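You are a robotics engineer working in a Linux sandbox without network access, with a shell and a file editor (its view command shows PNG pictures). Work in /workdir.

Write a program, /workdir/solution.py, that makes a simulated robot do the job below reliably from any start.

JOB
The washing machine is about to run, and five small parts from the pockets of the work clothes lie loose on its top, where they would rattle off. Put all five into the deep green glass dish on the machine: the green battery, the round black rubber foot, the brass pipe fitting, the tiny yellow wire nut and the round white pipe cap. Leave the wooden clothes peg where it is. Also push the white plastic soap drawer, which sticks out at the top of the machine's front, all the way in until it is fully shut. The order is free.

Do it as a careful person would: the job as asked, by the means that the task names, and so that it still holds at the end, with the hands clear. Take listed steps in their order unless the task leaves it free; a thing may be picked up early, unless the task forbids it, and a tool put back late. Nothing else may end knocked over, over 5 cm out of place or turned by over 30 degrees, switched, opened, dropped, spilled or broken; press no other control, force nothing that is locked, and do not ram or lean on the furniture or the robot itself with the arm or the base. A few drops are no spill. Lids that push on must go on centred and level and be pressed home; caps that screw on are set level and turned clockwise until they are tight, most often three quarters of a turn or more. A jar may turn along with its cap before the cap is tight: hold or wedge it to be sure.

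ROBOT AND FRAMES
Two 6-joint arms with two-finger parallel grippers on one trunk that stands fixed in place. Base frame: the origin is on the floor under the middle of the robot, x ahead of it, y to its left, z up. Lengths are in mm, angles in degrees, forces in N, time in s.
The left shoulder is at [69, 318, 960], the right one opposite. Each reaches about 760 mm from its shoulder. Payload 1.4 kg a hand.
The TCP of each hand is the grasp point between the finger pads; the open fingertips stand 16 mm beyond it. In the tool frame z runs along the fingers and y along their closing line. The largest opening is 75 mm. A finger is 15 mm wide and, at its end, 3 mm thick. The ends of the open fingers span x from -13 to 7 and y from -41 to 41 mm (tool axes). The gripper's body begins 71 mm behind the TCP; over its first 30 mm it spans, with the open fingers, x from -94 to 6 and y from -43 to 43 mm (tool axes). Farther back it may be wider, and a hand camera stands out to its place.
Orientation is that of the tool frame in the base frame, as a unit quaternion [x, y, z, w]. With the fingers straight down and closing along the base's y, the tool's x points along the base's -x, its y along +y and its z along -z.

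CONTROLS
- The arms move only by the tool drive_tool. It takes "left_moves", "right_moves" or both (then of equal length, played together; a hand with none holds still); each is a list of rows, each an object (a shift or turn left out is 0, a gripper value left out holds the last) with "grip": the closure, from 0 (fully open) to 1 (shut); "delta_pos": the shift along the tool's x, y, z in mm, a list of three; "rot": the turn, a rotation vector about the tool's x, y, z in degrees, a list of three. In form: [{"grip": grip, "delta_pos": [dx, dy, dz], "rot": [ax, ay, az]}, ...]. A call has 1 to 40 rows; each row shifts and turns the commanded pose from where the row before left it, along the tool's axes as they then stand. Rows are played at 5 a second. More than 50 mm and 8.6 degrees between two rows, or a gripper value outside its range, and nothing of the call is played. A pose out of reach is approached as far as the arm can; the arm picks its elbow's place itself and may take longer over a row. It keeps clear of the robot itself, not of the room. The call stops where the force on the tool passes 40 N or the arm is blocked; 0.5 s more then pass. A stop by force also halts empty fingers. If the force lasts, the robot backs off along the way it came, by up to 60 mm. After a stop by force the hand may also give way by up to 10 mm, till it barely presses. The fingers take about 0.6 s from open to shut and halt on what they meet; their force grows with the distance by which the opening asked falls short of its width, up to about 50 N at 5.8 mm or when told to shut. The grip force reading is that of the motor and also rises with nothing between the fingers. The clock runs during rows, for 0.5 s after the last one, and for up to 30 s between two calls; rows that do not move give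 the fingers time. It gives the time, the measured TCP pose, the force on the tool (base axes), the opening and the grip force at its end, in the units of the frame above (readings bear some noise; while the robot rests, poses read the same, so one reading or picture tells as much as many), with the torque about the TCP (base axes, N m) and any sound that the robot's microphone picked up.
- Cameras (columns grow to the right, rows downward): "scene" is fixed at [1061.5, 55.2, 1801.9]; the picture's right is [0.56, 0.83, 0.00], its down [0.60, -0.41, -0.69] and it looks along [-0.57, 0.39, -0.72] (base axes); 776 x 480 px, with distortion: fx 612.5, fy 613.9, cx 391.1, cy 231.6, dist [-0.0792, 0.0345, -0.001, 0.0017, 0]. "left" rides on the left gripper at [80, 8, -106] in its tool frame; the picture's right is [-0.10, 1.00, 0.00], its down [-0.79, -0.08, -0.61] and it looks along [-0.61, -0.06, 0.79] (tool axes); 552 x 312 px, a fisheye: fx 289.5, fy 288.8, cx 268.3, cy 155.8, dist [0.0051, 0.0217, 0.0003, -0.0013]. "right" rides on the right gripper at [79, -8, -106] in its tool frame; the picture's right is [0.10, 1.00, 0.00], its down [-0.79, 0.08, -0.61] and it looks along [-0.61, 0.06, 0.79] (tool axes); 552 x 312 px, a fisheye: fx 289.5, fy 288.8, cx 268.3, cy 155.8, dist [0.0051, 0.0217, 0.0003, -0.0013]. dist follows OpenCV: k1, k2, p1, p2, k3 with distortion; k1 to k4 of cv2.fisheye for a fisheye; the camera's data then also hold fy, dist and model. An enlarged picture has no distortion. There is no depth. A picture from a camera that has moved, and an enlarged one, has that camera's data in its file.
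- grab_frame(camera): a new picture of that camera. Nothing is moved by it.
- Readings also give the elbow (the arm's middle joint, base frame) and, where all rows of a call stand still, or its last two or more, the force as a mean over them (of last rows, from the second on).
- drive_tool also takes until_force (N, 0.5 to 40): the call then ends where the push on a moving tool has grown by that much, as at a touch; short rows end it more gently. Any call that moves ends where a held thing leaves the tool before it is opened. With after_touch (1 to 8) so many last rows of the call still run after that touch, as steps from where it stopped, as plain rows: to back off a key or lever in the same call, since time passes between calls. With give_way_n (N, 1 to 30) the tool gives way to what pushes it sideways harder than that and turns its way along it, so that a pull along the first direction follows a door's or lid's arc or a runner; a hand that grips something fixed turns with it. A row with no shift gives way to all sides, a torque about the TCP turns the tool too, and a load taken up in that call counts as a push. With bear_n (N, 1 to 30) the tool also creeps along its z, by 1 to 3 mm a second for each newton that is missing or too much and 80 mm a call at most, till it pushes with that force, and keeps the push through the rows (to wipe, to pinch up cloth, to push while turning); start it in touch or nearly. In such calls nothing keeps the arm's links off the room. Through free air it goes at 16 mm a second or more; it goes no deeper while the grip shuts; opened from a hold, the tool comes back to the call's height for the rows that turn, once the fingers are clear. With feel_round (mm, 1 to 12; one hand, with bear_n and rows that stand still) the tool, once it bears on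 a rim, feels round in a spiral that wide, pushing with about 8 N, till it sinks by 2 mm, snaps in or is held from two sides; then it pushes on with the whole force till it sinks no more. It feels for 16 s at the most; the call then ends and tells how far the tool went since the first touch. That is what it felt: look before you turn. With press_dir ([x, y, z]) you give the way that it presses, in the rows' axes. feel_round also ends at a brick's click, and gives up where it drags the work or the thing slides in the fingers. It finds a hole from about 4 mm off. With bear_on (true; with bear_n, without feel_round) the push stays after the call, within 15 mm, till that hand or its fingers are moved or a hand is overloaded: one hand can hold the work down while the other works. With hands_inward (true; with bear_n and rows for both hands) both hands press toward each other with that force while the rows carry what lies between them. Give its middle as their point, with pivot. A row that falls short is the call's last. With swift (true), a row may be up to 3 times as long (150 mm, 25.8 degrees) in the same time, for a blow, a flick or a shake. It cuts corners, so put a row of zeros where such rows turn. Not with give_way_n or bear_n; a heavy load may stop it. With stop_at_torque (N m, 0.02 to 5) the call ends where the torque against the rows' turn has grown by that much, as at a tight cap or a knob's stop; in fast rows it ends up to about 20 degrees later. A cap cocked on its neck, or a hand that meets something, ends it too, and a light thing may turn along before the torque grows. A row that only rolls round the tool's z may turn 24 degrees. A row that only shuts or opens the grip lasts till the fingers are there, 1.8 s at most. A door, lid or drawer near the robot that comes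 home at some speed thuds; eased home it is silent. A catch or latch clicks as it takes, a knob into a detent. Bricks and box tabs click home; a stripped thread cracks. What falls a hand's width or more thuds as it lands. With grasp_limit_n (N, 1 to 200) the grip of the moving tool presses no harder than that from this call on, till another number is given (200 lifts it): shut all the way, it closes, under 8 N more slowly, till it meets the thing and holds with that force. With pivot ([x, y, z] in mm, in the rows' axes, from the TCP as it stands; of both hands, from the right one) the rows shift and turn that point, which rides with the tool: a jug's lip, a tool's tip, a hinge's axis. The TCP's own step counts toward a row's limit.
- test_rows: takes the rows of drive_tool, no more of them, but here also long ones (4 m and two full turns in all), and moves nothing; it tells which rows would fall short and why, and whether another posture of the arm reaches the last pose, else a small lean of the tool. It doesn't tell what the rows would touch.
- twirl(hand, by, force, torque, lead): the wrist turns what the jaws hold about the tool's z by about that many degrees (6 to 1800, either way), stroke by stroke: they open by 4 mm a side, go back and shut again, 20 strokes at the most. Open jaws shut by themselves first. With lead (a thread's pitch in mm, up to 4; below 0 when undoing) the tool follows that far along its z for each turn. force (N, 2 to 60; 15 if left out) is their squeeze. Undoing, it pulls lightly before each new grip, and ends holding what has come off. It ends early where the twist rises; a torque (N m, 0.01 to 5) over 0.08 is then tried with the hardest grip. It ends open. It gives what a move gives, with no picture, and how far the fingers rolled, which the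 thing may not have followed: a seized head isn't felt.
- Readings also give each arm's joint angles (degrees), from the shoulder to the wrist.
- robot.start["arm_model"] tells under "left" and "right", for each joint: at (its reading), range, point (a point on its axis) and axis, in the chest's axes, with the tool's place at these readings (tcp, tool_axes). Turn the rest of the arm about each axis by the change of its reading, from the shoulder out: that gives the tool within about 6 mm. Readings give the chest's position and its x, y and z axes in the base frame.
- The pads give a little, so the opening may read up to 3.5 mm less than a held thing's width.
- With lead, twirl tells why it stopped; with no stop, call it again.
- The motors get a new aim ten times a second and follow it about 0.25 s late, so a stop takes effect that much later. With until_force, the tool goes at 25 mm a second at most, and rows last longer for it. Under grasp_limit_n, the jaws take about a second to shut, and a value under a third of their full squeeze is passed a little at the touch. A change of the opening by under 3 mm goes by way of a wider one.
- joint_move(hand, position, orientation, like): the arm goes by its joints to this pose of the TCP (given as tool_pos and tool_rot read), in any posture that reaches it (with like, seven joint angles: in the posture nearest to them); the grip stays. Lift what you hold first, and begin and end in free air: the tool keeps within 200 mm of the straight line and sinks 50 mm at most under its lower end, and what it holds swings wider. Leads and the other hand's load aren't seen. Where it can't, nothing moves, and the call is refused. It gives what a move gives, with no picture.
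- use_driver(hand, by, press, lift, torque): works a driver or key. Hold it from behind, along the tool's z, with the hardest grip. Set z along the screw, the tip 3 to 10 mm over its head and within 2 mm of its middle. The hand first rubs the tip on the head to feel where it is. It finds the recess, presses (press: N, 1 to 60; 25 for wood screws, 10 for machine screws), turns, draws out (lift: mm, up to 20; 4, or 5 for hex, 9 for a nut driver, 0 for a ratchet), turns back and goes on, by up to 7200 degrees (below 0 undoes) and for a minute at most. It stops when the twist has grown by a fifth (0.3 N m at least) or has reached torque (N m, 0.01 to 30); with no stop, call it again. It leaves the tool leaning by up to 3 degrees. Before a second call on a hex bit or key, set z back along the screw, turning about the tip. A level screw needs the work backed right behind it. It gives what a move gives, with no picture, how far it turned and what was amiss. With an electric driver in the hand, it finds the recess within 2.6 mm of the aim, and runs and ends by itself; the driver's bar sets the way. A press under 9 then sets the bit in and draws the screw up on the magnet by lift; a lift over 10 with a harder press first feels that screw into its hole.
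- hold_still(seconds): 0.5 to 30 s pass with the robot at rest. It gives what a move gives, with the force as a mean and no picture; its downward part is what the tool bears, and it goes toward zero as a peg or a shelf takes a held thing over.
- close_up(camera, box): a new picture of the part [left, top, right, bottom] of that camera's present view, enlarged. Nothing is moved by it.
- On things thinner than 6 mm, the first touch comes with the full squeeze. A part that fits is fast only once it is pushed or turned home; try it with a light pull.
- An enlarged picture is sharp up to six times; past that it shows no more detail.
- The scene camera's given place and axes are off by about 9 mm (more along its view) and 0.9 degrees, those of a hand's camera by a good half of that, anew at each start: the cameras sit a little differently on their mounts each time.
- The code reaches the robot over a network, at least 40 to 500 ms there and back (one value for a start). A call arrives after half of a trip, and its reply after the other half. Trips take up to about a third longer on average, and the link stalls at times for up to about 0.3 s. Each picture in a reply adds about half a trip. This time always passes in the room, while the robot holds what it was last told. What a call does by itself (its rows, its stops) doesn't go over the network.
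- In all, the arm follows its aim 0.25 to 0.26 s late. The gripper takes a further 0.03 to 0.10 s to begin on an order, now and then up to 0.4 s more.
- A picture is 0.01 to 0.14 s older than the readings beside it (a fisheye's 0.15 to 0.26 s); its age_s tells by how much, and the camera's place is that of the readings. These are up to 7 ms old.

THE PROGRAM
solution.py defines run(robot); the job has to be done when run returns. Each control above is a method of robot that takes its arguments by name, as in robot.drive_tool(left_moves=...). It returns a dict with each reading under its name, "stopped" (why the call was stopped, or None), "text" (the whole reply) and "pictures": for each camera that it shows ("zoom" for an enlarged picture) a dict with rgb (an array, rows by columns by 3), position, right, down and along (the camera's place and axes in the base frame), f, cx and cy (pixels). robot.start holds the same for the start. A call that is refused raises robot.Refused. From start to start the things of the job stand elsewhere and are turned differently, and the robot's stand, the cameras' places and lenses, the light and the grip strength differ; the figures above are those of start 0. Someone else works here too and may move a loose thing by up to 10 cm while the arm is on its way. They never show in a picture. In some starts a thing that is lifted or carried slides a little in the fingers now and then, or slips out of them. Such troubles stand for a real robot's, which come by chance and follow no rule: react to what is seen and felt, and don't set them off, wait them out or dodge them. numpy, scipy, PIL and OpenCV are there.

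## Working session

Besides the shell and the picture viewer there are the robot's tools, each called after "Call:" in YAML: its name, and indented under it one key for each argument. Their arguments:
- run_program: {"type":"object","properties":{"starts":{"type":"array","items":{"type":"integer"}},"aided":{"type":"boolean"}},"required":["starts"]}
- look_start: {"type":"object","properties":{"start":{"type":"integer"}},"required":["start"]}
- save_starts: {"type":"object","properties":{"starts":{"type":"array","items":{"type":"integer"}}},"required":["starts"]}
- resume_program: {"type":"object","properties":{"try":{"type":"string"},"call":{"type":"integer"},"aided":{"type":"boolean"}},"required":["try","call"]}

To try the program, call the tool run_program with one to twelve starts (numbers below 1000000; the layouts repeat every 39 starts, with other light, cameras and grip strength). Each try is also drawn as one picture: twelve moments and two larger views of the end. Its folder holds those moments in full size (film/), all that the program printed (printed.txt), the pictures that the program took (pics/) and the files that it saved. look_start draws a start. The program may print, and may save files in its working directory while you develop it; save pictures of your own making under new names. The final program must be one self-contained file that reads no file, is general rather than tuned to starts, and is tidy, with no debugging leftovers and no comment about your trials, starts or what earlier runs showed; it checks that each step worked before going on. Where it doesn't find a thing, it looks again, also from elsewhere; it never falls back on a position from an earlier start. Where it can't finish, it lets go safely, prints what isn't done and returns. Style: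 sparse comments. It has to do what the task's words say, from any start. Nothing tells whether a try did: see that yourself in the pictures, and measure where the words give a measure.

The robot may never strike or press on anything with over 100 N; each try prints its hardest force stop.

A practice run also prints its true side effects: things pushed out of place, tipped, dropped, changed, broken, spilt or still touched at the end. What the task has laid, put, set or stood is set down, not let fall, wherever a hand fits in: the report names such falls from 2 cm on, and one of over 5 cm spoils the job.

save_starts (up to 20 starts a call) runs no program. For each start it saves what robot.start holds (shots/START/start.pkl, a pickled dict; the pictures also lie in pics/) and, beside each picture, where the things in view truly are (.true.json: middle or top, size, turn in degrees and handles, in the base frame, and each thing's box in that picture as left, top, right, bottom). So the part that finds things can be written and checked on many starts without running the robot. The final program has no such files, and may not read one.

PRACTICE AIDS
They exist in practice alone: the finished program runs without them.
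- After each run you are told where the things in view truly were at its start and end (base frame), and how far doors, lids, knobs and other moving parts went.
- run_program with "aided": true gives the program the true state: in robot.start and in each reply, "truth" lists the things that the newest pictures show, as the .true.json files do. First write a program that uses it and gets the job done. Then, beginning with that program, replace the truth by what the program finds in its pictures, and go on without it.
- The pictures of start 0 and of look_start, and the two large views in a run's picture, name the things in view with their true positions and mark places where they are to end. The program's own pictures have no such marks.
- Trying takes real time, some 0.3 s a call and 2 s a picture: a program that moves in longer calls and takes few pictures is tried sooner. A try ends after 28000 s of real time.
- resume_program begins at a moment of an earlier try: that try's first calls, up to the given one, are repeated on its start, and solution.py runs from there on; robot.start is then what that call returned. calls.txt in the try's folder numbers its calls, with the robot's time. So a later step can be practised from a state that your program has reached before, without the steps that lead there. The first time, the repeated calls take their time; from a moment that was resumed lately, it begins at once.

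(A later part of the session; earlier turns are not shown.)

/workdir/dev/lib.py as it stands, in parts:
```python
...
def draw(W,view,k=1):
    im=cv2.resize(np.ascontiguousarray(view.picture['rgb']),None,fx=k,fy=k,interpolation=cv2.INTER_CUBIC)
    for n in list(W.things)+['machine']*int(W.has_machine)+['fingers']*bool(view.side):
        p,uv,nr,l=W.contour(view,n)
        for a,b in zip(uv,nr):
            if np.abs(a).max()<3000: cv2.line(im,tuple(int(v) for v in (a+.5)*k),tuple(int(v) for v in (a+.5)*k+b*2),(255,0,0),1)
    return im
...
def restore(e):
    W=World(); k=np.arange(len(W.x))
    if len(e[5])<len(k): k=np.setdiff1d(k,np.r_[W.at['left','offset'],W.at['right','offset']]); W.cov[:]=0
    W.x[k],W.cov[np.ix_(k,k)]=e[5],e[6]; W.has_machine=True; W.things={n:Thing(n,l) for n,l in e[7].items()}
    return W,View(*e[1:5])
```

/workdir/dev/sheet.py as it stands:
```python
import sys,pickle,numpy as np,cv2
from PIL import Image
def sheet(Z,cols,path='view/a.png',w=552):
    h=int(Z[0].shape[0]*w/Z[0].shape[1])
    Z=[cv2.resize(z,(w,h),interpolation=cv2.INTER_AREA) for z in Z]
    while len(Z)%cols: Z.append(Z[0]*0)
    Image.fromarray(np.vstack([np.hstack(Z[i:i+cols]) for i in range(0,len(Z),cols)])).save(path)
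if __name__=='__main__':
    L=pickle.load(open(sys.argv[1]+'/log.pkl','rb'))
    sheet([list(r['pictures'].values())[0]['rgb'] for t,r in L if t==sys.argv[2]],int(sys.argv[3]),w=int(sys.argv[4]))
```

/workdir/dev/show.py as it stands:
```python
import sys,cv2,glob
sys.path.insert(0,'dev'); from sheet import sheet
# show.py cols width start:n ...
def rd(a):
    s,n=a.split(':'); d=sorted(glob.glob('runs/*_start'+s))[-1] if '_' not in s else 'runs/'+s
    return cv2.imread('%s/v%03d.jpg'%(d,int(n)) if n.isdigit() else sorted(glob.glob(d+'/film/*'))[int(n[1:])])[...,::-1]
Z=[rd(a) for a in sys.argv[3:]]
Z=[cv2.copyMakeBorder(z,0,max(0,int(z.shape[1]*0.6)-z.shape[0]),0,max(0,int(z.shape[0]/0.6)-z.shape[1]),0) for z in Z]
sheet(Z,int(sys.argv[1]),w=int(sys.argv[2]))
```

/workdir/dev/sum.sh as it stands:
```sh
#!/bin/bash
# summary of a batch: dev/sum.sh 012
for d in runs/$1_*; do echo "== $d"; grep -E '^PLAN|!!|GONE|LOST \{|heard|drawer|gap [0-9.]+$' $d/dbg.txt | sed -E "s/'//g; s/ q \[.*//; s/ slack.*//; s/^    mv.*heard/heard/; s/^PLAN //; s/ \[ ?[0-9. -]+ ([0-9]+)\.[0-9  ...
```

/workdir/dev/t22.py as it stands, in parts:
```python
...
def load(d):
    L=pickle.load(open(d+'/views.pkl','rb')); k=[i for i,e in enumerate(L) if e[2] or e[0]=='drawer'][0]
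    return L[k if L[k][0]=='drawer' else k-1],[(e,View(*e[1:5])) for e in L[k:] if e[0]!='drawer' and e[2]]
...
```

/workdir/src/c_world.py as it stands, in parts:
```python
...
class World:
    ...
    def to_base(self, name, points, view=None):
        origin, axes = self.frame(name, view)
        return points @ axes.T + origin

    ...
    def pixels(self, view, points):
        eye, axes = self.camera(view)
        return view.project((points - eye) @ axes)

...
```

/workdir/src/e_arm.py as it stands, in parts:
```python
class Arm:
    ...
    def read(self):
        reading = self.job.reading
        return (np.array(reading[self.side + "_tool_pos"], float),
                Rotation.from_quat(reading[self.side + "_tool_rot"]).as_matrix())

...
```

View /workdir/view/a.png

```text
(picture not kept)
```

Call:
run_program:
  starts: [110,59,104,109,114]

```text
start 110: the program ran to its end; ended at 279 s after 171 calls; force stops 0; side effects: none; picture: runs/025_start110/film.png
truly, at the start (base frame, mm): small battery middle [620.0, -289.0, 857.0], turned 165.0 degrees; glass dish middle [720.0, -28.0, 893.0], turned 86.0 degrees; chair foot middle [708.0, -276.0, 863.0], turned -132.0 degrees; brass nipple middle [657.0, -234.0, 868.0], turned -62.0 degrees; wire nut middle [635.0, 33.0, 861.0], turned -152.0 degrees; pipe cap middle [680.0, -124.0, 861.0], turned 113.0 degrees; washing machine soap drawer middle [547.0, 136.0, 770.0], slid to 100.0 (shut 0.0, open 200.0); washing machine start button middle [564.0, -305.0, 760.0], slid to -0.0 (shut 0.0, open 2.0); washing machine power button middle [564.0, -200.0, 760.0], slid to -0.0 (shut 0.0, open 2.0); washing machine program dial middle [556.0, -45.0, 776.0], turned to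 -0.0 degrees (shut 0.0, open 315.0); clothes peg middle [800.0, -314.0, 855.0], turned 0.0 degrees
truly, at the end (base frame, mm): small battery middle [775.0, -70.0, 861.0], turned -162.0 degrees; glass dish middle [758.0, -67.0, 893.0], turned 87.0 degrees; chair foot middle [783.0, -48.0, 880.0], turned -114.0 degrees; brass nipple middle [750.0, -52.0, 863.0], turned -98.0 degrees; wire nut middle [742.0, -93.0, 860.0], turned -84.0 degrees; pipe cap middle [771.0, -94.0, 865.0], turned -25.0 degrees; washing machine soap drawer middle [647.0, 136.0, 770.0], slid to -0.0 (shut 0.0, open 200.0)
truly, parts that move: washing machine soap drawer slides from 0 (shut) to 200 (open) mm: 100 at the start, -0 to 100 on the way, -0 at the end; washing machine start button slides from 0 (shut) to 2 (open) mm: -0 at the start, -0 to -0 on the way, -0 at the end; washing machine power button slides from 0 (shut) to 2 (open) mm: -0 at the start, -0 to -0 on the way, -0 at the end; washing machine program dial turns from 0 (shut) to 315 (open) degrees: -0 at the start, -0 to -0 on the way, -0 at the end; washing machine door turns from 0 (shut) to 130 (open) degrees: 0 at the start, 0 to 0 on the way, 0 at the end
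things on the top are not where they were
All five parts are in the dish and the soap drawer is shut.

start 59: the program ran to its end; ended at 261 s after 165 calls; force stops 0; side effects: none; picture: runs/025_start59/film.png
truly, at the start (base frame, mm): small battery middle [356.0, -583.0, 857.0], turned -81.0 degrees; glass dish middle [544.0, -587.0, 893.0], turned -15.0 degrees; chair foot middle [435.0, -540.0, 863.0], turned 131.0 degrees; brass nipple middle [501.0, -473.0, 868.0], turned -45.0 degrees; wire nut middle [593.0, -436.0, 861.0], turned -14.0 degrees; pipe cap middle [665.0, -438.0, 861.0], turned 12.0 degrees; washing machine soap drawer middle [483.0, -362.0, 770.0], slid to 100.0 (shut 0.0, open 200.0); washing machine start button middle [183.0, -685.0, 760.0], slid to -0.0 (shut 0.0, open 2.0); washing machine power button middle [257.0, -611.0, 760.0], slid to -0.0 (shut 0.0, open 2.0); washing machine program dial middle [361.0, -495.0, 776.0], turned to -0.0 degrees (shut 0.0, open 315.0)
truly, at the end (base frame, mm): glass dish middle [545.0, -587.0, 893.0], turned -15.0 degrees; wire nut middle [575.0, -606.0, 860.0], turned 179.0 degrees; pipe cap middle [535.0, -563.0, 869.0], turned 60.0 degrees; washing machine soap drawer middle [553.0, -432.0, 770.0], slid to -0.0 (shut 0.0, open 200.0); washing machine program dial middle [361.0, -495.0, 776.0], turned to -0.0 degrees (shut 0.0, open 315.0); washing machine power button middle [257.0, -611.0, 760.0], slid to -0.0 (shut 0.0, open 2.0); washing machine start button middle [183.0, -685.0, 760.0], slid to -0.0 (shut 0.0, open 2.0)
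truly, parts that move: washing machine soap drawer slides from 0 (shut) to 200 (open) mm: 100 at the start, -0 to 100 on the way, -0 at the end; washing machine start button slides from 0 (shut) to 2 (open) mm: -0 at the start, -0 to -0 on the way, -0 at the end; washing machine power button slides from 0 (shut) to 2 (open) mm: -0 at the start, -0 to -0 on the way, -0 at the end; washing machine program dial turns from 0 (shut) to 315 (open) degrees: -0 at the start, -0 to -0 on the way, -0 at the end; washing machine door turns from 0 (shut) to 130 (open) degrees: 0 at the start, 0 to 0 on the way, 0 at the end
All five parts are in the dish and the soap drawer is shut.

start 104: the program ran to its end; ended at 313 s after 170 calls; force stops 0; side effects: none; picture: runs/025_start104/film.png
truly, at the start (base frame, mm): small battery middle [588.0, -319.0, 857.0], turned 157.0 degrees; glass dish middle [772.0, -96.0, 893.0], turned 169.0 degrees; chair foot middle [612.0, -55.0, 863.0], turned -134.0 degrees; brass nipple middle [616.0, 21.0, 868.0], turned 170.0 degrees; wire nut middle [721.0, 0.0, 861.0], turned 39.0 degrees; pipe cap middle [654.0, 77.0, 861.0], turned -22.0 degrees; washing machine soap drawer middle [547.0, 86.0, 770.0], slid to 100.0 (shut 0.0, open 200.0); washing machine power button middle [564.0, -250.0, 760.0], slid to -0.0 (shut 0.0, open 2.0); washing machine start button middle [564.0, -355.0, 760.0], slid to -0.0 (shut 0.0, open 2.0); washing machine program dial middle [556.0, -95.0, 776.0], turned to -0.0 degrees (shut 0.0, open 315.0); clothes peg middle [800.0, -247.0, 855.0], turned 0.0 degrees
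truly, at the end (base frame, mm): small battery middle [752.0, -72.0, 861.0], turned 43.0 degrees; glass dish middle [772.0, -96.0, 893.0], turned 169.0 degrees; chair foot middle [745.0, -109.0, 867.0], turned 13.0 degrees; brass nipple middle [767.0, -122.0, 872.0], turned -67.0 degrees; wire nut middle [787.0, -96.0, 860.0], turned 0.0 degrees; pipe cap middle [789.0, -121.0, 869.0], turned 109.0 degrees; washing machine soap drawer middle [647.0, 86.0, 770.0], slid to -0.0 (shut 0.0, open 200.0)
truly, parts that move: washing machine soap drawer slides from 0 (shut) to 200 (open) mm: 100 at the start, -0 to 100 on the way, -0 at the end; washing machine power button slides from 0 (shut) to 2 (open) mm: -0 at the start, -0 to -0 on the way, -0 at the end; washing machine start button slides from 0 (shut) to 2 (open) mm: -0 at the start, -0 to -0 on the way, -0 at the end; washing machine program dial turns from 0 (shut) to 315 (open) degrees: -0 at the start, -0 to -0 on the way, -0 at the end; washing machine door turns from 0 (shut) to 130 (open) degrees: 0 at the start, 0 to 0 on the way, 0 at the end
All five parts are in the dish and the soap drawer is shut.

start 109: the program ran to its end; ended at 252 s after 170 calls; force stops 0; side effects: none; picture: runs/025_start109/film.png
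truly, at the start (base frame, mm): small battery middle [634.0, -226.0, 857.0], turned 15.0 degrees; glass dish middle [750.0, -40.0, 893.0], turned -13.0 degrees; chair foot middle [627.0, -158.0, 863.0], turned -167.0 degrees; brass nipple middle [586.0, -96.0, 868.0], turned -164.0 degrees; wire nut middle [575.0, 134.0, 861.0], turned 175.0 degrees; pipe cap middle [643.0, 76.0, 861.0], turned 104.0 degrees; washing machine soap drawer middle [547.0, 36.0, 770.0], slid to 100.0 (shut 0.0, open 200.0); washing machine power button middle [564.0, -300.0, 760.0], slid to -0.0 (shut 0.0, open 2.0); washing machine start button middle [564.0, -405.0, 760.0], slid to -0.0 (shut 0.0, open 2.0); washing machine program dial middle [556.0, -145.0, 776.0], turned to -0.0 degrees (shut 0.0, open 315.0); clothes peg middle [825.0, -250.0, 855.0], turned 0.0 degrees
truly, at the end (base frame, mm): small battery middle [782.0, -44.0, 861.0], turned 80.0 degrees; glass dish middle [750.0, -40.0, 893.0], turned -13.0 degrees; chair foot middle [735.0, -63.0, 867.0], turned 36.0 degrees; brass nipple middle [727.0, -32.0, 863.0], turned -35.0 degrees; wire nut middle [764.0, -6.0, 860.0], turned -127.0 degrees; pipe cap middle [759.0, -33.0, 865.0], turned 99.0 degrees; washing machine soap drawer middle [647.0, 36.0, 770.0], slid to -0.0 (shut 0.0, open 200.0)
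truly, parts that move: washing machine soap drawer slides from 0 (shut) to 200 (open) mm: 100 at the start, -0 to 100 on the way, -0 at the end; washing machine power button slides from 0 (shut) to 2 (open) mm: -0 at the start, -0 to -0 on the way, -0 at the end; washing machine start button slides from 0 (shut) to 2 (open) mm: -0 at the start, -0 to -0 on the way, -0 at the end; washing machine program dial turns from 0 (shut) to 315 (open) degrees: -0 at the start, -0 to -0 on the way, -0 at the end; washing machine door turns from 0 (shut) to 130 (open) degrees: 0 at the start, 0 to 0 on the way, 0 at the end
All five parts are in the dish and the soap drawer is shut.

start 114: the program ran to its end; ended at 519 s after 285 calls; force stops 0; side effects: none; picture: runs/025_start114/film.png
truly, at the start (base frame, mm): small battery middle [731.0, -280.0, 857.0], turned -55.0 degrees; glass dish middle [817.0, -144.0, 893.0], turned -111.0 degrees; chair foot middle [653.0, -330.0, 863.0], turned 108.0 degrees; brass nipple middle [697.0, -199.0, 868.0], turned 170.0 degrees; wire nut middle [683.0, -37.0, 861.0], turned -65.0 degrees; pipe cap middle [641.0, 109.0, 861.0], turned 100.0 degrees; washing machine soap drawer middle [547.0, 86.0, 770.0], slid to 100.0 (shut 0.0, open 200.0); washing machine start button middle [564.0, -355.0, 760.0], slid to -0.0 (shut 0.0, open 2.0); washing machine power button middle [564.0, -250.0, 760.0], slid to -0.0 (shut 0.0, open 2.0); washing machine program dial middle [556.0, -95.0, 776.0], turned to -0.0 degrees (shut 0.0, open 315.0); clothes peg middle [800.0, -329.0, 855.0], turned 0.0 degrees
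truly, at the end (base frame, mm): glass dish middle [818.0, -145.0, 893.0], turned -111.0 degrees; chair foot middle [810.0, -132.0, 867.0], turned 131.0 degrees; brass nipple middle [836.0, -137.0, 863.0], turned -38.0 degrees; wire nut middle [800.0, -114.0, 860.0], turned 91.0 degrees; pipe cap middle [642.0, 106.0, 861.0], turned 101.0 degrees; washing machine soap drawer middle [547.0, 86.0, 770.0], slid to 100.0 (shut 0.0, open 200.0)
truly, parts that move: washing machine soap drawer slides from 0 (shut) to 200 (open) mm: 100 at the start, 100 to 100 on the way, 100 at the end; washing machine start button slides from 0 (shut) to 2 (open) mm: -0 at the start, -0 to -0 on the way, -0 at the end; washing machine power button slides from 0 (shut) to 2 (open) mm: -0 at the start, -0 to -0 on the way, -0 at the end; washing machine program dial turns from 0 (shut) to 315 (open) degrees: -0 at the start, -0 to -0 on the way, -0 at the end; washing machine door turns from 0 (shut) to 130 (open) degrees: 0 at the start, 0 to 0 on the way, 0 at the end
the soap drawer is not to be seen
the soap drawer is not to be seen
the soap drawer is not to be seen
the fingers missed the pipe cap
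things on the top are not where they were
things on the top are not where they were
the fingers missed the pipe cap
the fingers missed the pipe cap
the fingers missed the pipe cap
the fingers missed the pipe cap
things on the top are not where they were
Not done: pipe cap, soap drawer
```

```bash
cd /workdir && dev/sum.sh 025 | cut -c1-1500; grep -n -B9 -A3 "not where" runs/025_start110/dbg.txt | cut -c1-200; grep -E "FOUND" runs/025_start114/dbg.txt | cut -c1-330
```

```text
== runs/025_start104
 drawer view 99.0 0.34;push 99.0 right 0.6 t70 z801;heard: click;drawer short 2.6 True;battery right 0.2 t22 z868; gap 13.3;rel right 89.0 t72 z944;foot right 0.4 t38 z870; gap 28.1;rel right 99.6 t80 z947;fitting right 0.9 t48 z869; gap 20.1;rel right 100.7 t76 z947;cap right 2.0 t62 z867; gap 28.8;rel right 100.8 t84 z947;nut right 18.0 t56 lean -30 z875; gap 9.4;rel right 87.9 t72 z947;
== runs/025_start109
 drawer view 103.5 0.26;push 103.5 right 0.6 t70 z801;heard: click;drawer short 1.0 True;fitting right 0.4 t38 z870; gap 17.9;rel right 101.5 t76 z947;battery right 0.4 t38 z867; gap 13.3;rel right 100.8 t80 z947;foot right 0.5 t42 z870; gap 27.7;rel right 102.1 t80 z950;nut right 1.8 t60 z868; gap 12.4;rel right 99.3 t76 z950;cap right 2.4 t66 z866; gap 28.9;rel right 107.8 t88 z953;
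== runs/025_start110
 drawer view 100.5 0.38;push 100.5 right 0.6 t70 z801;heard: click;drawer short 3.0 True;battery right 0.4 t30 z868;look 12 None GONE [dish]; FOUND [(dish, , [759.0, -62.0, 0.0])] LOST {dish};!! things on the top are not where they were;battery right 0.4 t30 z868; gap 13.4;rel right 88.6 t72 z944;fitting right 0.5 t38 z870; gap 17.7;rel right 103.6 t76 z947;cap right 0.9 t48 z869; gap 28.9;rel right 100.4 t76 z947;foot right 1.0 t50 z869; gap 27.9;rel right 101.6 t80 z947;nut right 1.3 t54 z869; gap 12.4;rel right 94.4 t72 z947;
== runs/025_start114
 drawer view 10.5 0.10; drawer view 43.5 0.03;!! the soap drawer is not to be seen; drawer view 10.5 0.10; drawer view 1.5 -0.06;!! the soap drawer is not to be seen; drawer view 10.5 0.10; drawer view 1.5 -0.03;!! the soap drawer is not to be seen;foot right 0.4 t38 z870; gap 28.6;rel right 100.1 t76 z947;fitting right 0.6 t44 z870; gap 19.8;rel right 105.8 t80 z950;nut right 1.1 t52 z869; gap 11.1;rel right 96.2 t80 z947;cap left 0.4 t38 z870;look 50 left GONE [cap]; gap 0.0;!! the fingers missed the pipe cap;cap left 0.4 t38 z870;look 57 left GONE [cap];look 61 left GONE [cap]; FOUND [] LOST {cap};!! things on the top are not where they were;battery right 4.3 t52 z866; gap 13.4;rel right 101.1 t84 z950;cap left 0.4 t38 z870;look 75 left GONE [cap];look 79 left GONE [cap]; FOUND [(cap, L, [645.0, 103.0, 162.0])] LOST {cap};!! things on the top are not where they were;cap left 0.5 t42 z867;look 81 None GONE [cap];look 83 None GONE [cap]; gap 0.7;!! the fingers missed the pipe cap;look 86 None GONE [cap];look 88 None GONE [cap]; FOUND [(cap, , [632.0, 101.0, 0.0])] LOST {cap};cap left 0.4 t38 z870;look 89 left GONE [cap];look 91 left GONE [cap]; gap 0.0;!! the fingers missed the pipe cap;cap left 0.4 t38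 z870;look 98 left GONE [cap];look 100 left GONE [cap]; gap 0.4;!! the fingers missed the pipe cap;cap left 0.5 t38 z870;look 107 left GONE [cap];look 109 left GONE [cap]; gap 0.0;!! the fingers missed the pipe cap;cap left 0.5 t42 z870;look 118 left GONE [cap];look 120 left G
== runs/025_start59
 drawer view 99.0 0.36;push 99.0 right 0.6 t70 z801;heard: click;drawer short 3.2 True;foot right 0.1 t22 z871; gap 27.4;rel right 57.2 t32 z914;nut right 0.1 t30 z871; gap 14.3;rel right 58.5 t36 z911;fitting right 0.2 t30 z871; gap 18.0;rel right 65.0 t36 z914;battery right 0.3 t22 z868; gap 13.3;rel right 64.7 t32 z920;cap right 0.5 t42 z870; gap 28.7;rel right 69.3 t28 z923;
52-drawer short 3.0 True
53-    mv r 91.7 [513.9 136.5 784.1] err [-3.2 -1.  -9.7] F [ 5.2  5.4 -1.7] g 0.1 
54-    mv r 94.9 [513.6 134.8 917.5] err [ -1.8  -1.2 -11.9] F [-2.7 -5.6 -1.7] g 0.1 
55-PLAN battery right cost 0.4 tilt 30 lean 0 [ 616.4 -281.9  868.4] q [ 3. 52. 58. 42.  9. 15.] gap 36.2
56-    mv r 97.7 [513.4 134.5 919.1] err [ -2.   -1.5 -10.3] F [-0.3 -1.1 -1.6] g 36.0 
57-    mv r 103.0 [ 619.4 -284.9  933.6] err [2.1 3.6 2.8] F [-2.6  0.4 -0.4] g 36.0 
58-  look 11 right ['fitting', 'foot', 'battery', 'cap', 'peg']  slack [ 0.2 -0.1 -0.3  0.2 -0.3  0.5] mount [-1.3  0.5  3.1]
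59-  look 12 None ['fitting', 'nut', 'foot', 'cap', 'peg'] GONE ['dish']
60-  FOUND [('dish', '', [759.0, -62.0, 0.0])] LOST {'dish'}
61:!! things on the top are not where they were
62-PLAN battery right cost 0.4 tilt 30 lean 0 [ 616.7 -282.7  868.4] q [ 3. 52. 58. 42.  9. 15.] gap 36.2
63-    mv r 106.5 [ 618.2 -285.6  912.2] err [2.6 4.2 2.7] F [-6.4 -0.2  0.6] g 36.0 
64-  look 13 right ['dish', 'fitting', 'foot', 'battery', 'cap', 'peg']  slack [ 0.1  0.1 -0.2 -0.3  0.6  0.5] mount [-1.4  0.3  3.2]
  FOUND [('fitting', '', [692.0, -209.0, 0.0]), ('peg', '', [795.0, -341.0, 2.0]), ('battery', 'L', [726.0, -290.0, 305.0]), ('nut', '', [678.0, -45.0, 0.0]), ('cap', '', [637.0, 101.0, 0.0]), ('foot', '', [648.0, -340.0, 0.0])] LOST set()
  FOUND [] LOST {'cap'}
  FOUND [('cap', '', [629.0, 105.0, 0.0])] LOST set()
  FOUND [('cap', 'L', [645.0, 103.0, 162.0])] LOST {'cap'}
  FOUND [('cap', '', [632.0, 101.0, 0.0])] LOST {'cap'}
  FOUND [] LOST {'cap'}
  FOUND [('cap', '', [636.0, 101.0, 0.0])] LOST set()
  FOUND [('cap', '', [636.0, 101.0, 0.0])] LOST set()
```

```bash
cd /workdir && cat > dev/t26.py <<'E'
exec(open('/workdir/dev/lib.py').read())
L=pickle.load(open(sorted(glob.glob('runs/*_start%s/views.pkl'%sys.argv[1]))[-1],'rb')); ims=[]
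for e in [L[0],L[1]]+[e for e in L if e[0]=='drawer'][:2]:
    W,v=restore(e); print(W.x[W.at['machine']],W.x[W.at['dish']]); im=draw(W,v,2)
    ring=W.to_base('machine',np.array([[0,-300,0],[0,300,0],[550,300,0],[550,-300,0.]]))
    if not v.side: cv2.polylines(im,[(W.pixels(v,ring)*2).astype(np.int32)],True,(0,0,255),2)
    ims.append(cv2.resize(im,(776,460)))
cv2.imwrite('view/a.png',np.vstack([np.hstack(ims[:2]),np.hstack(ims[2:])])[...,::-1])
E
python dev/t26.py 114
```

```text
[ 468.2 -111.1   -0.2] [ 811.2 -155.9    0. ]
[ 468.5 -108.8   -0.3] [ 811.6 -154.9    0. ]
[ 468.9 -106.5   -0.3] [ 812.3 -153.5    0. ]
[ 469.8 -103.6   -0.4] [ 813.2 -151.2    0. ]
```

View /workdir/view/a.png

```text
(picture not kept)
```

```bash
cd /workdir && sed -n 1,26p runs/025_start114/dbg.txt | cut -c1-170; grep -n -A16 -m1 "PLAN cap" runs/025_start114/dbg.txt | cut -c1-170; python dev/show.py 3 600 114:5 114:15 114:46 114:48 114:50 114:49
```

```text
    mv l 3.2 [397.  300.9 962.4] err [-1.6 -0.4 -5.6] F [-3.9  0.3 -3.2] g 75.1 
    mv l 9.1 [ 194.2  410.9 1061.3] err [-0.5 -2.1  1.5] F [1.  0.4 1.7] g 75.1 
    mv r 11.0 [ 396.3 -303.4  926.2] err [-1.5  0.2 -6.8] F [-0.8 -1.3 -1.9] g 75.1 
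    mv r 16.9 [ 194.7 -412.6 1061.2] err [0.  0.4 1.4] F [0.  0.  2.1] g 75.1 
  look 1 None ['dish'] 
  look 2 None ['dish'] 
  look 3 None ['dish'] 
  look 4 None ['dish'] 
  FOUND [('fitting', '', [692.0, -209.0, 0.0]), ('peg', '', [795.0, -341.0, 2.0]), ('battery', 'L', [726.0, -290.0, 305.0]), ('nut', '', [678.0, -45.0, 0.0]), ('cap', '',
  drawer view 10.5 0.10
    mv l 33.4 [305.2 131.9 980.2] err [-2.2  1.6  0.2] F [-4.1  3.9 -3.8] g 75.1 
  look 5 left ['cap']  slack [-0.1 -0.1 -0.1 -0.1 -0.3  0.2] mount [ 6.8 -2.1  4.1]
  drawer view 43.5 0.03
!! the soap drawer is not to be seen
    mv l 41.6 [ 195.9  413.3 1061.9] err [1.2 0.3 2.1] F [ 1.1 -0.1  1.8] g 75.1 
  look 6 None ['dish', 'fitting', 'nut', 'foot', 'battery', 'peg'] 
  look 7 None ['dish', 'nut', 'cap'] 
  look 8 None ['dish', 'fitting', 'nut', 'foot', 'battery', 'peg'] 
  look 9 None ['dish', 'fitting', 'nut', 'cap'] 
  drawer view 10.5 0.10
    mv l 51.3 [284.8 155.7 963.1] err [-1.4  1.3  0.5] F [-1.9  2.4 -2.1] g 75.1 
  look 10 left []  slack [0. 0. 0. 0. 0. 0.] mount [ 6.8 -2.1  4. ]
  drawer view 1.5 -0.06
!! the soap drawer is not to be seen
    mv l 59.1 [ 196.   413.3 1062.3] err [1.3 0.3 2.5] F [ 2.6 -0.4  3.4] g 75.1 
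  look 11 None ['dish', 'fitting', 'nut', 'foot', 'battery', 'peg'] 
146:PLAN cap left cost 0.4 tilt 38 lean 0 [626.1 107.4 870.9] q [-19.  54.  56.  32.  -0.  -0.] gap 51.6
147-    mv r 208.3 [ 278.1 -445.6 1088. ] err [ 83.4 -32.6  28.2] F [ 2.3 -0.9  3.8] g 22.2 
148-    mv r 210.2 [ 199.6 -415.2 1060.3] err [ 4.9 -2.2  0.5] F [1.8 0.3 2.6] g 22.2 
149-    mv l 213.4 [ 195.   413.7 1061.1] err [0.3 0.7 1.3] F [0.3 0.5 0. ] g 51.0 
150-    mv l 221.7 [600.2 126.3 881.8] err [-2.1  2.   3.5] F [-7.1  2.9 -0.2] g 51.0 
151-  look 48 left ['battery', 'cap', 'peg']  slack [ 0.   0.5 -0.1 -0.   0.1 -2. ] mount [ 7.  -2.4  4.2]
152-  look 49 None ['dish', 'battery', 'cap', 'peg'] 
153-    mv l 224.6 [587.5 122.6 927.5] err [-0.3  3.4 -7. ] F [11.3 -3.7  2.4] g 51.0 
154-  look 50 left ['dish', 'battery', 'peg'] GONE ['cap'] slack [-0.1  2.5 -0.4 -1.7 -0.   0. ] mount [ 6.8 -2.8  3.9]
155-  look 51 None ['dish', 'battery', 'cap', 'peg'] 
156-    mv l 227.1 [589.3 119.3 905.1] err [-0.2  1.8 -7.2] F [ 7.3 -0.5  0.2] g 51.0 
157-   miss [ 0.4 -1.9  7.8] bias [0. 0. 0.]
158-    mv l 228.1 [588.9 118.1 906.2] err [ -0.8   1.4 -10.1] F [ 2.2 -0.5 -0.8] g 51.0 
159-   miss [ 0.8 -0.6  6.7] bias [ 0.2 -1.   3.9]
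160-  look 52 left ['dish', 'battery', 'cap', 'peg']  slack [-1.2  1.8 -0.2 -2.5 -3.  -4.9] mount [ 6.8 -3.   4. ]
161-    mv l 230.2 [591.6 119.4 899. ] err [ 0.6 -1.1 -1.3] F [ 5.2 -2.1  0.5] g 51.0 
162-   miss [-0.7  2.  -2.3] bias [ 0.2 -1.   3.9]
```

View /workdir/view/a.png

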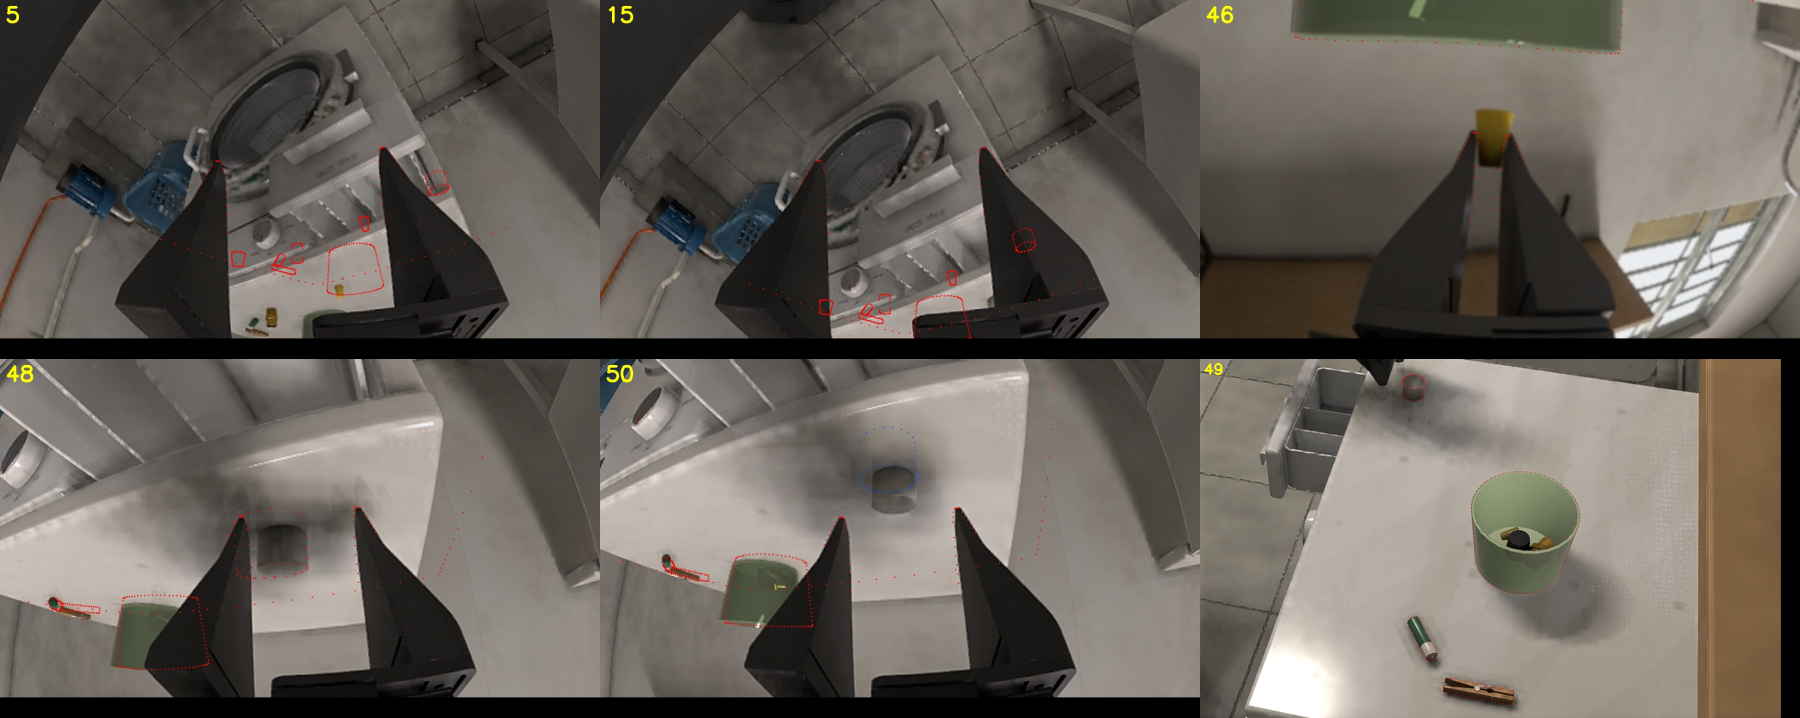

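Call:
save_starts:
  starts: [114,200,201,202,203,204,205,206,207,208,209,210,211,212,213,214,215,216,217,218]

```text
shots/114: start.pkl, pics/000_scene.true.json, pics/000_right.true.json, pics/000_left.true.json
shots/200: start.pkl, pics/000_scene.true.json, pics/000_right.true.json, pics/000_left.true.json
shots/201: start.pkl, pics/000_scene.true.json, pics/000_right.true.json, pics/000_left.true.json
shots/202: start.pkl, pics/000_scene.true.json, pics/000_right.true.json, pics/000_left.true.json
shots/203: start.pkl, pics/000_scene.true.json, pics/000_right.true.json, pics/000_left.true.json
shots/204: start.pkl, pics/000_scene.true.json, pics/000_right.true.json, pics/000_left.true.json
shots/205: start.pkl, pics/000_scene.true.json, pics/000_right.true.json, pics/000_left.true.json
shots/206: start.pkl, pics/000_scene.true.json, pics/000_right.true.json, pics/000_left.true.json
shots/207: start.pkl, pics/000_scene.true.json, pics/000_right.true.json, pics/000_left.true.json
shots/208: start.pkl, pics/000_scene.true.json, pics/000_right.true.json, pics/000_left.true.json
shots/209: start.pkl, pics/000_scene.true.json, pics/000_right.true.json, pics/000_left.true.json
shots/210: start.pkl, pics/000_scene.true.json, pics/000_right.true.json, pics/000_left.true.json
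shots/211: start.pkl, pics/000_scene.true.json, pics/000_right.true.json, pics/000_left.true.json
shots/212: start.pkl, pics/000_scene.true.json, pics/000_right.true.json, pics/000_left.true.json
shots/213: start.pkl, pics/000_scene.true.json, pics/000_right.true.json, pics/000_left.true.json
shots/214: start.pkl, pics/000_scene.true.json, pics/000_right.true.json, pics/000_left.true.json
shots/215: start.pkl, pics/000_scene.true.json, pics/000_right.true.json, pics/000_left.true.json
shots/216: start.pkl, pics/000_scene.true.json, pics/000_right.true.json, pics/000_left.true.json
shots/217: start.pkl, pics/000_scene.true.json, pics/000_right.true.json, pics/000_left.true.json
shots/218: start.pkl, pics/000_scene.true.json, pics/000_right.true.json, pics/000_left.true.json
```

```bash
cd /workdir
ls shots | wc -l
```

```text
71
```

Call:
save_starts:
  starts: [219,220,221,222,223,224,225,226,227,228,229,230,231,232,233,234,235,236,237,238]

```text
shots/219: start.pkl, pics/000_scene.true.json, pics/000_right.true.json, pics/000_left.true.json
shots/220: start.pkl, pics/000_scene.true.json, pics/000_right.true.json, pics/000_left.true.json
shots/221: start.pkl, pics/000_scene.true.json, pics/000_right.true.json, pics/000_left.true.json
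shots/222: start.pkl, pics/000_scene.true.json, pics/000_right.true.json, pics/000_left.true.json
shots/223: start.pkl, pics/000_scene.true.json, pics/000_right.true.json, pics/000_left.true.json
shots/224: start.pkl, pics/000_scene.true.json, pics/000_right.true.json, pics/000_left.true.json
shots/225: start.pkl, pics/000_scene.true.json, pics/000_right.true.json, pics/000_left.true.json
shots/226: start.pkl, pics/000_scene.true.json, pics/000_right.true.json, pics/000_left.true.json
shots/227: start.pkl, pics/000_scene.true.json, pics/000_right.true.json, pics/000_left.true.json
shots/228: start.pkl, pics/000_scene.true.json, pics/000_right.true.json, pics/000_left.true.json
shots/229: start.pkl, pics/000_scene.true.json, pics/000_right.true.json, pics/000_left.true.json
shots/230: start.pkl, pics/000_scene.true.json, pics/000_right.true.json, pics/000_left.true.json
shots/231: start.pkl, pics/000_scene.true.json, pics/000_right.true.json, pics/000_left.true.json
shots/232: start.pkl, pics/000_scene.true.json, pics/000_right.true.json, pics/000_left.true.json
shots/233: start.pkl, pics/000_scene.true.json, pics/000_right.true.json, pics/000_left.true.json
shots/234: start.pkl, pics/000_scene.true.json, pics/000_right.true.json, pics/000_left.true.json
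start 235: the simulator could not run this start; take another
shots/236: start.pkl, pics/000_scene.true.json, pics/000_right.true.json, pics/000_left.true.json
shots/237: start.pkl, pics/000_scene.true.json, pics/000_right.true.json, pics/000_left.true.json
shots/238: start.pkl, pics/000_scene.true.json, pics/000_right.true.json, pics/000_left.true.json
```

Call:
save_starts:
  starts: [239,240,241,242,243,244,245,246,247,248,249,250,251,252,253,254,255,256,257,258]

```text
shots/239: start.pkl, pics/000_scene.true.json, pics/000_right.true.json, pics/000_left.true.json
start 240: the simulator could not run this start; take another
shots/241: start.pkl, pics/000_scene.true.json, pics/000_right.true.json, pics/000_left.true.json
shots/242: start.pkl, pics/000_scene.true.json, pics/000_right.true.json, pics/000_left.true.json
shots/243: start.pkl, pics/000_scene.true.json, pics/000_right.true.json, pics/000_left.true.json
shots/244: start.pkl, pics/000_scene.true.json, pics/000_right.true.json, pics/000_left.true.json
shots/245: start.pkl, pics/000_scene.true.json, pics/000_right.true.json, pics/000_left.true.json
shots/246: start.pkl, pics/000_scene.true.json, pics/000_right.true.json, pics/000_left.true.json
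shots/247: start.pkl, pics/000_scene.true.json, pics/000_right.true.json, pics/000_left.true.json
shots/248: start.pkl, pics/000_scene.true.json, pics/000_right.true.json, pics/000_left.true.json
shots/249: start.pkl, pics/000_scene.true.json, pics/000_right.true.json, pics/000_left.true.json
shots/250: start.pkl, pics/000_scene.true.json, pics/000_right.true.json, pics/000_left.true.json
shots/251: start.pkl, pics/000_scene.true.json, pics/000_right.true.json, pics/000_left.true.json
shots/252: start.pkl, pics/000_scene.true.json, pics/000_right.true.json, pics/000_left.true.json
shots/253: start.pkl, pics/000_scene.true.json, pics/000_right.true.json, pics/000_left.true.json
shots/254: start.pkl, pics/000_scene.true.json, pics/000_right.true.json, pics/000_left.true.json
shots/255: start.pkl, pics/000_scene.true.json, pics/000_right.true.json, pics/000_left.true.json
shots/256: start.pkl, pics/000_scene.true.json, pics/000_right.true.json, pics/000_left.true.json
shots/257: start.pkl, pics/000_scene.true.json, pics/000_right.true.json, pics/000_left.true.json
shots/258: start.pkl, pics/000_scene.true.json, pics/000_right.true.json, pics/000_left.true.json
```

Call:
save_starts:
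  starts: [259,260,261,262,263,264,265,266,267,268,269,270,271,272,273,274,275,276,277,278]

```text
shots/259: start.pkl, pics/000_scene.true.json, pics/000_right.true.json, pics/000_left.true.json
shots/260: start.pkl, pics/000_scene.true.json, pics/000_right.true.json, pics/000_left.true.json
shots/261: start.pkl, pics/000_scene.true.json, pics/000_right.true.json, pics/000_left.true.json
shots/262: start.pkl, pics/000_scene.true.json, pics/000_right.true.json, pics/000_left.true.json
shots/263: start.pkl, pics/000_scene.true.json, pics/000_right.true.json, pics/000_left.true.json
shots/264: start.pkl, pics/000_scene.true.json, pics/000_right.true.json, pics/000_left.true.json
shots/265: start.pkl, pics/000_scene.true.json, pics/000_right.true.json, pics/000_left.true.json
shots/266: start.pkl, pics/000_scene.true.json, pics/000_right.true.json, pics/000_left.true.json
shots/267: start.pkl, pics/000_scene.true.json, pics/000_right.true.json, pics/000_left.true.json
shots/268: start.pkl, pics/000_scene.true.json, pics/000_right.true.json, pics/000_left.true.json
shots/269: start.pkl, pics/000_scene.true.json, pics/000_right.true.json, pics/000_left.true.json
shots/270: start.pkl, pics/000_scene.true.json, pics/000_right.true.json, pics/000_left.true.json
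shots/271: start.pkl, pics/000_scene.true.json, pics/000_right.true.json, pics/000_left.true.json
shots/272: start.pkl, pics/000_scene.true.json, pics/000_right.true.json, pics/000_left.true.json
shots/273: start.pkl, pics/000_scene.true.json, pics/000_right.true.json, pics/000_left.true.json
shots/274: start.pkl, pics/000_scene.true.json, pics/000_right.true.json, pics/000_left.true.json
shots/275: start.pkl, pics/000_scene.true.json, pics/000_right.true.json, pics/000_left.true.json
shots/276: start.pkl, pics/000_scene.true.json, pics/000_right.true.json, pics/000_left.true.json
shots/277: start.pkl, pics/000_scene.true.json, pics/000_right.true.json, pics/000_left.true.json
shots/278: start.pkl, pics/000_scene.true.json, pics/000_right.true.json, pics/000_left.true.json
```

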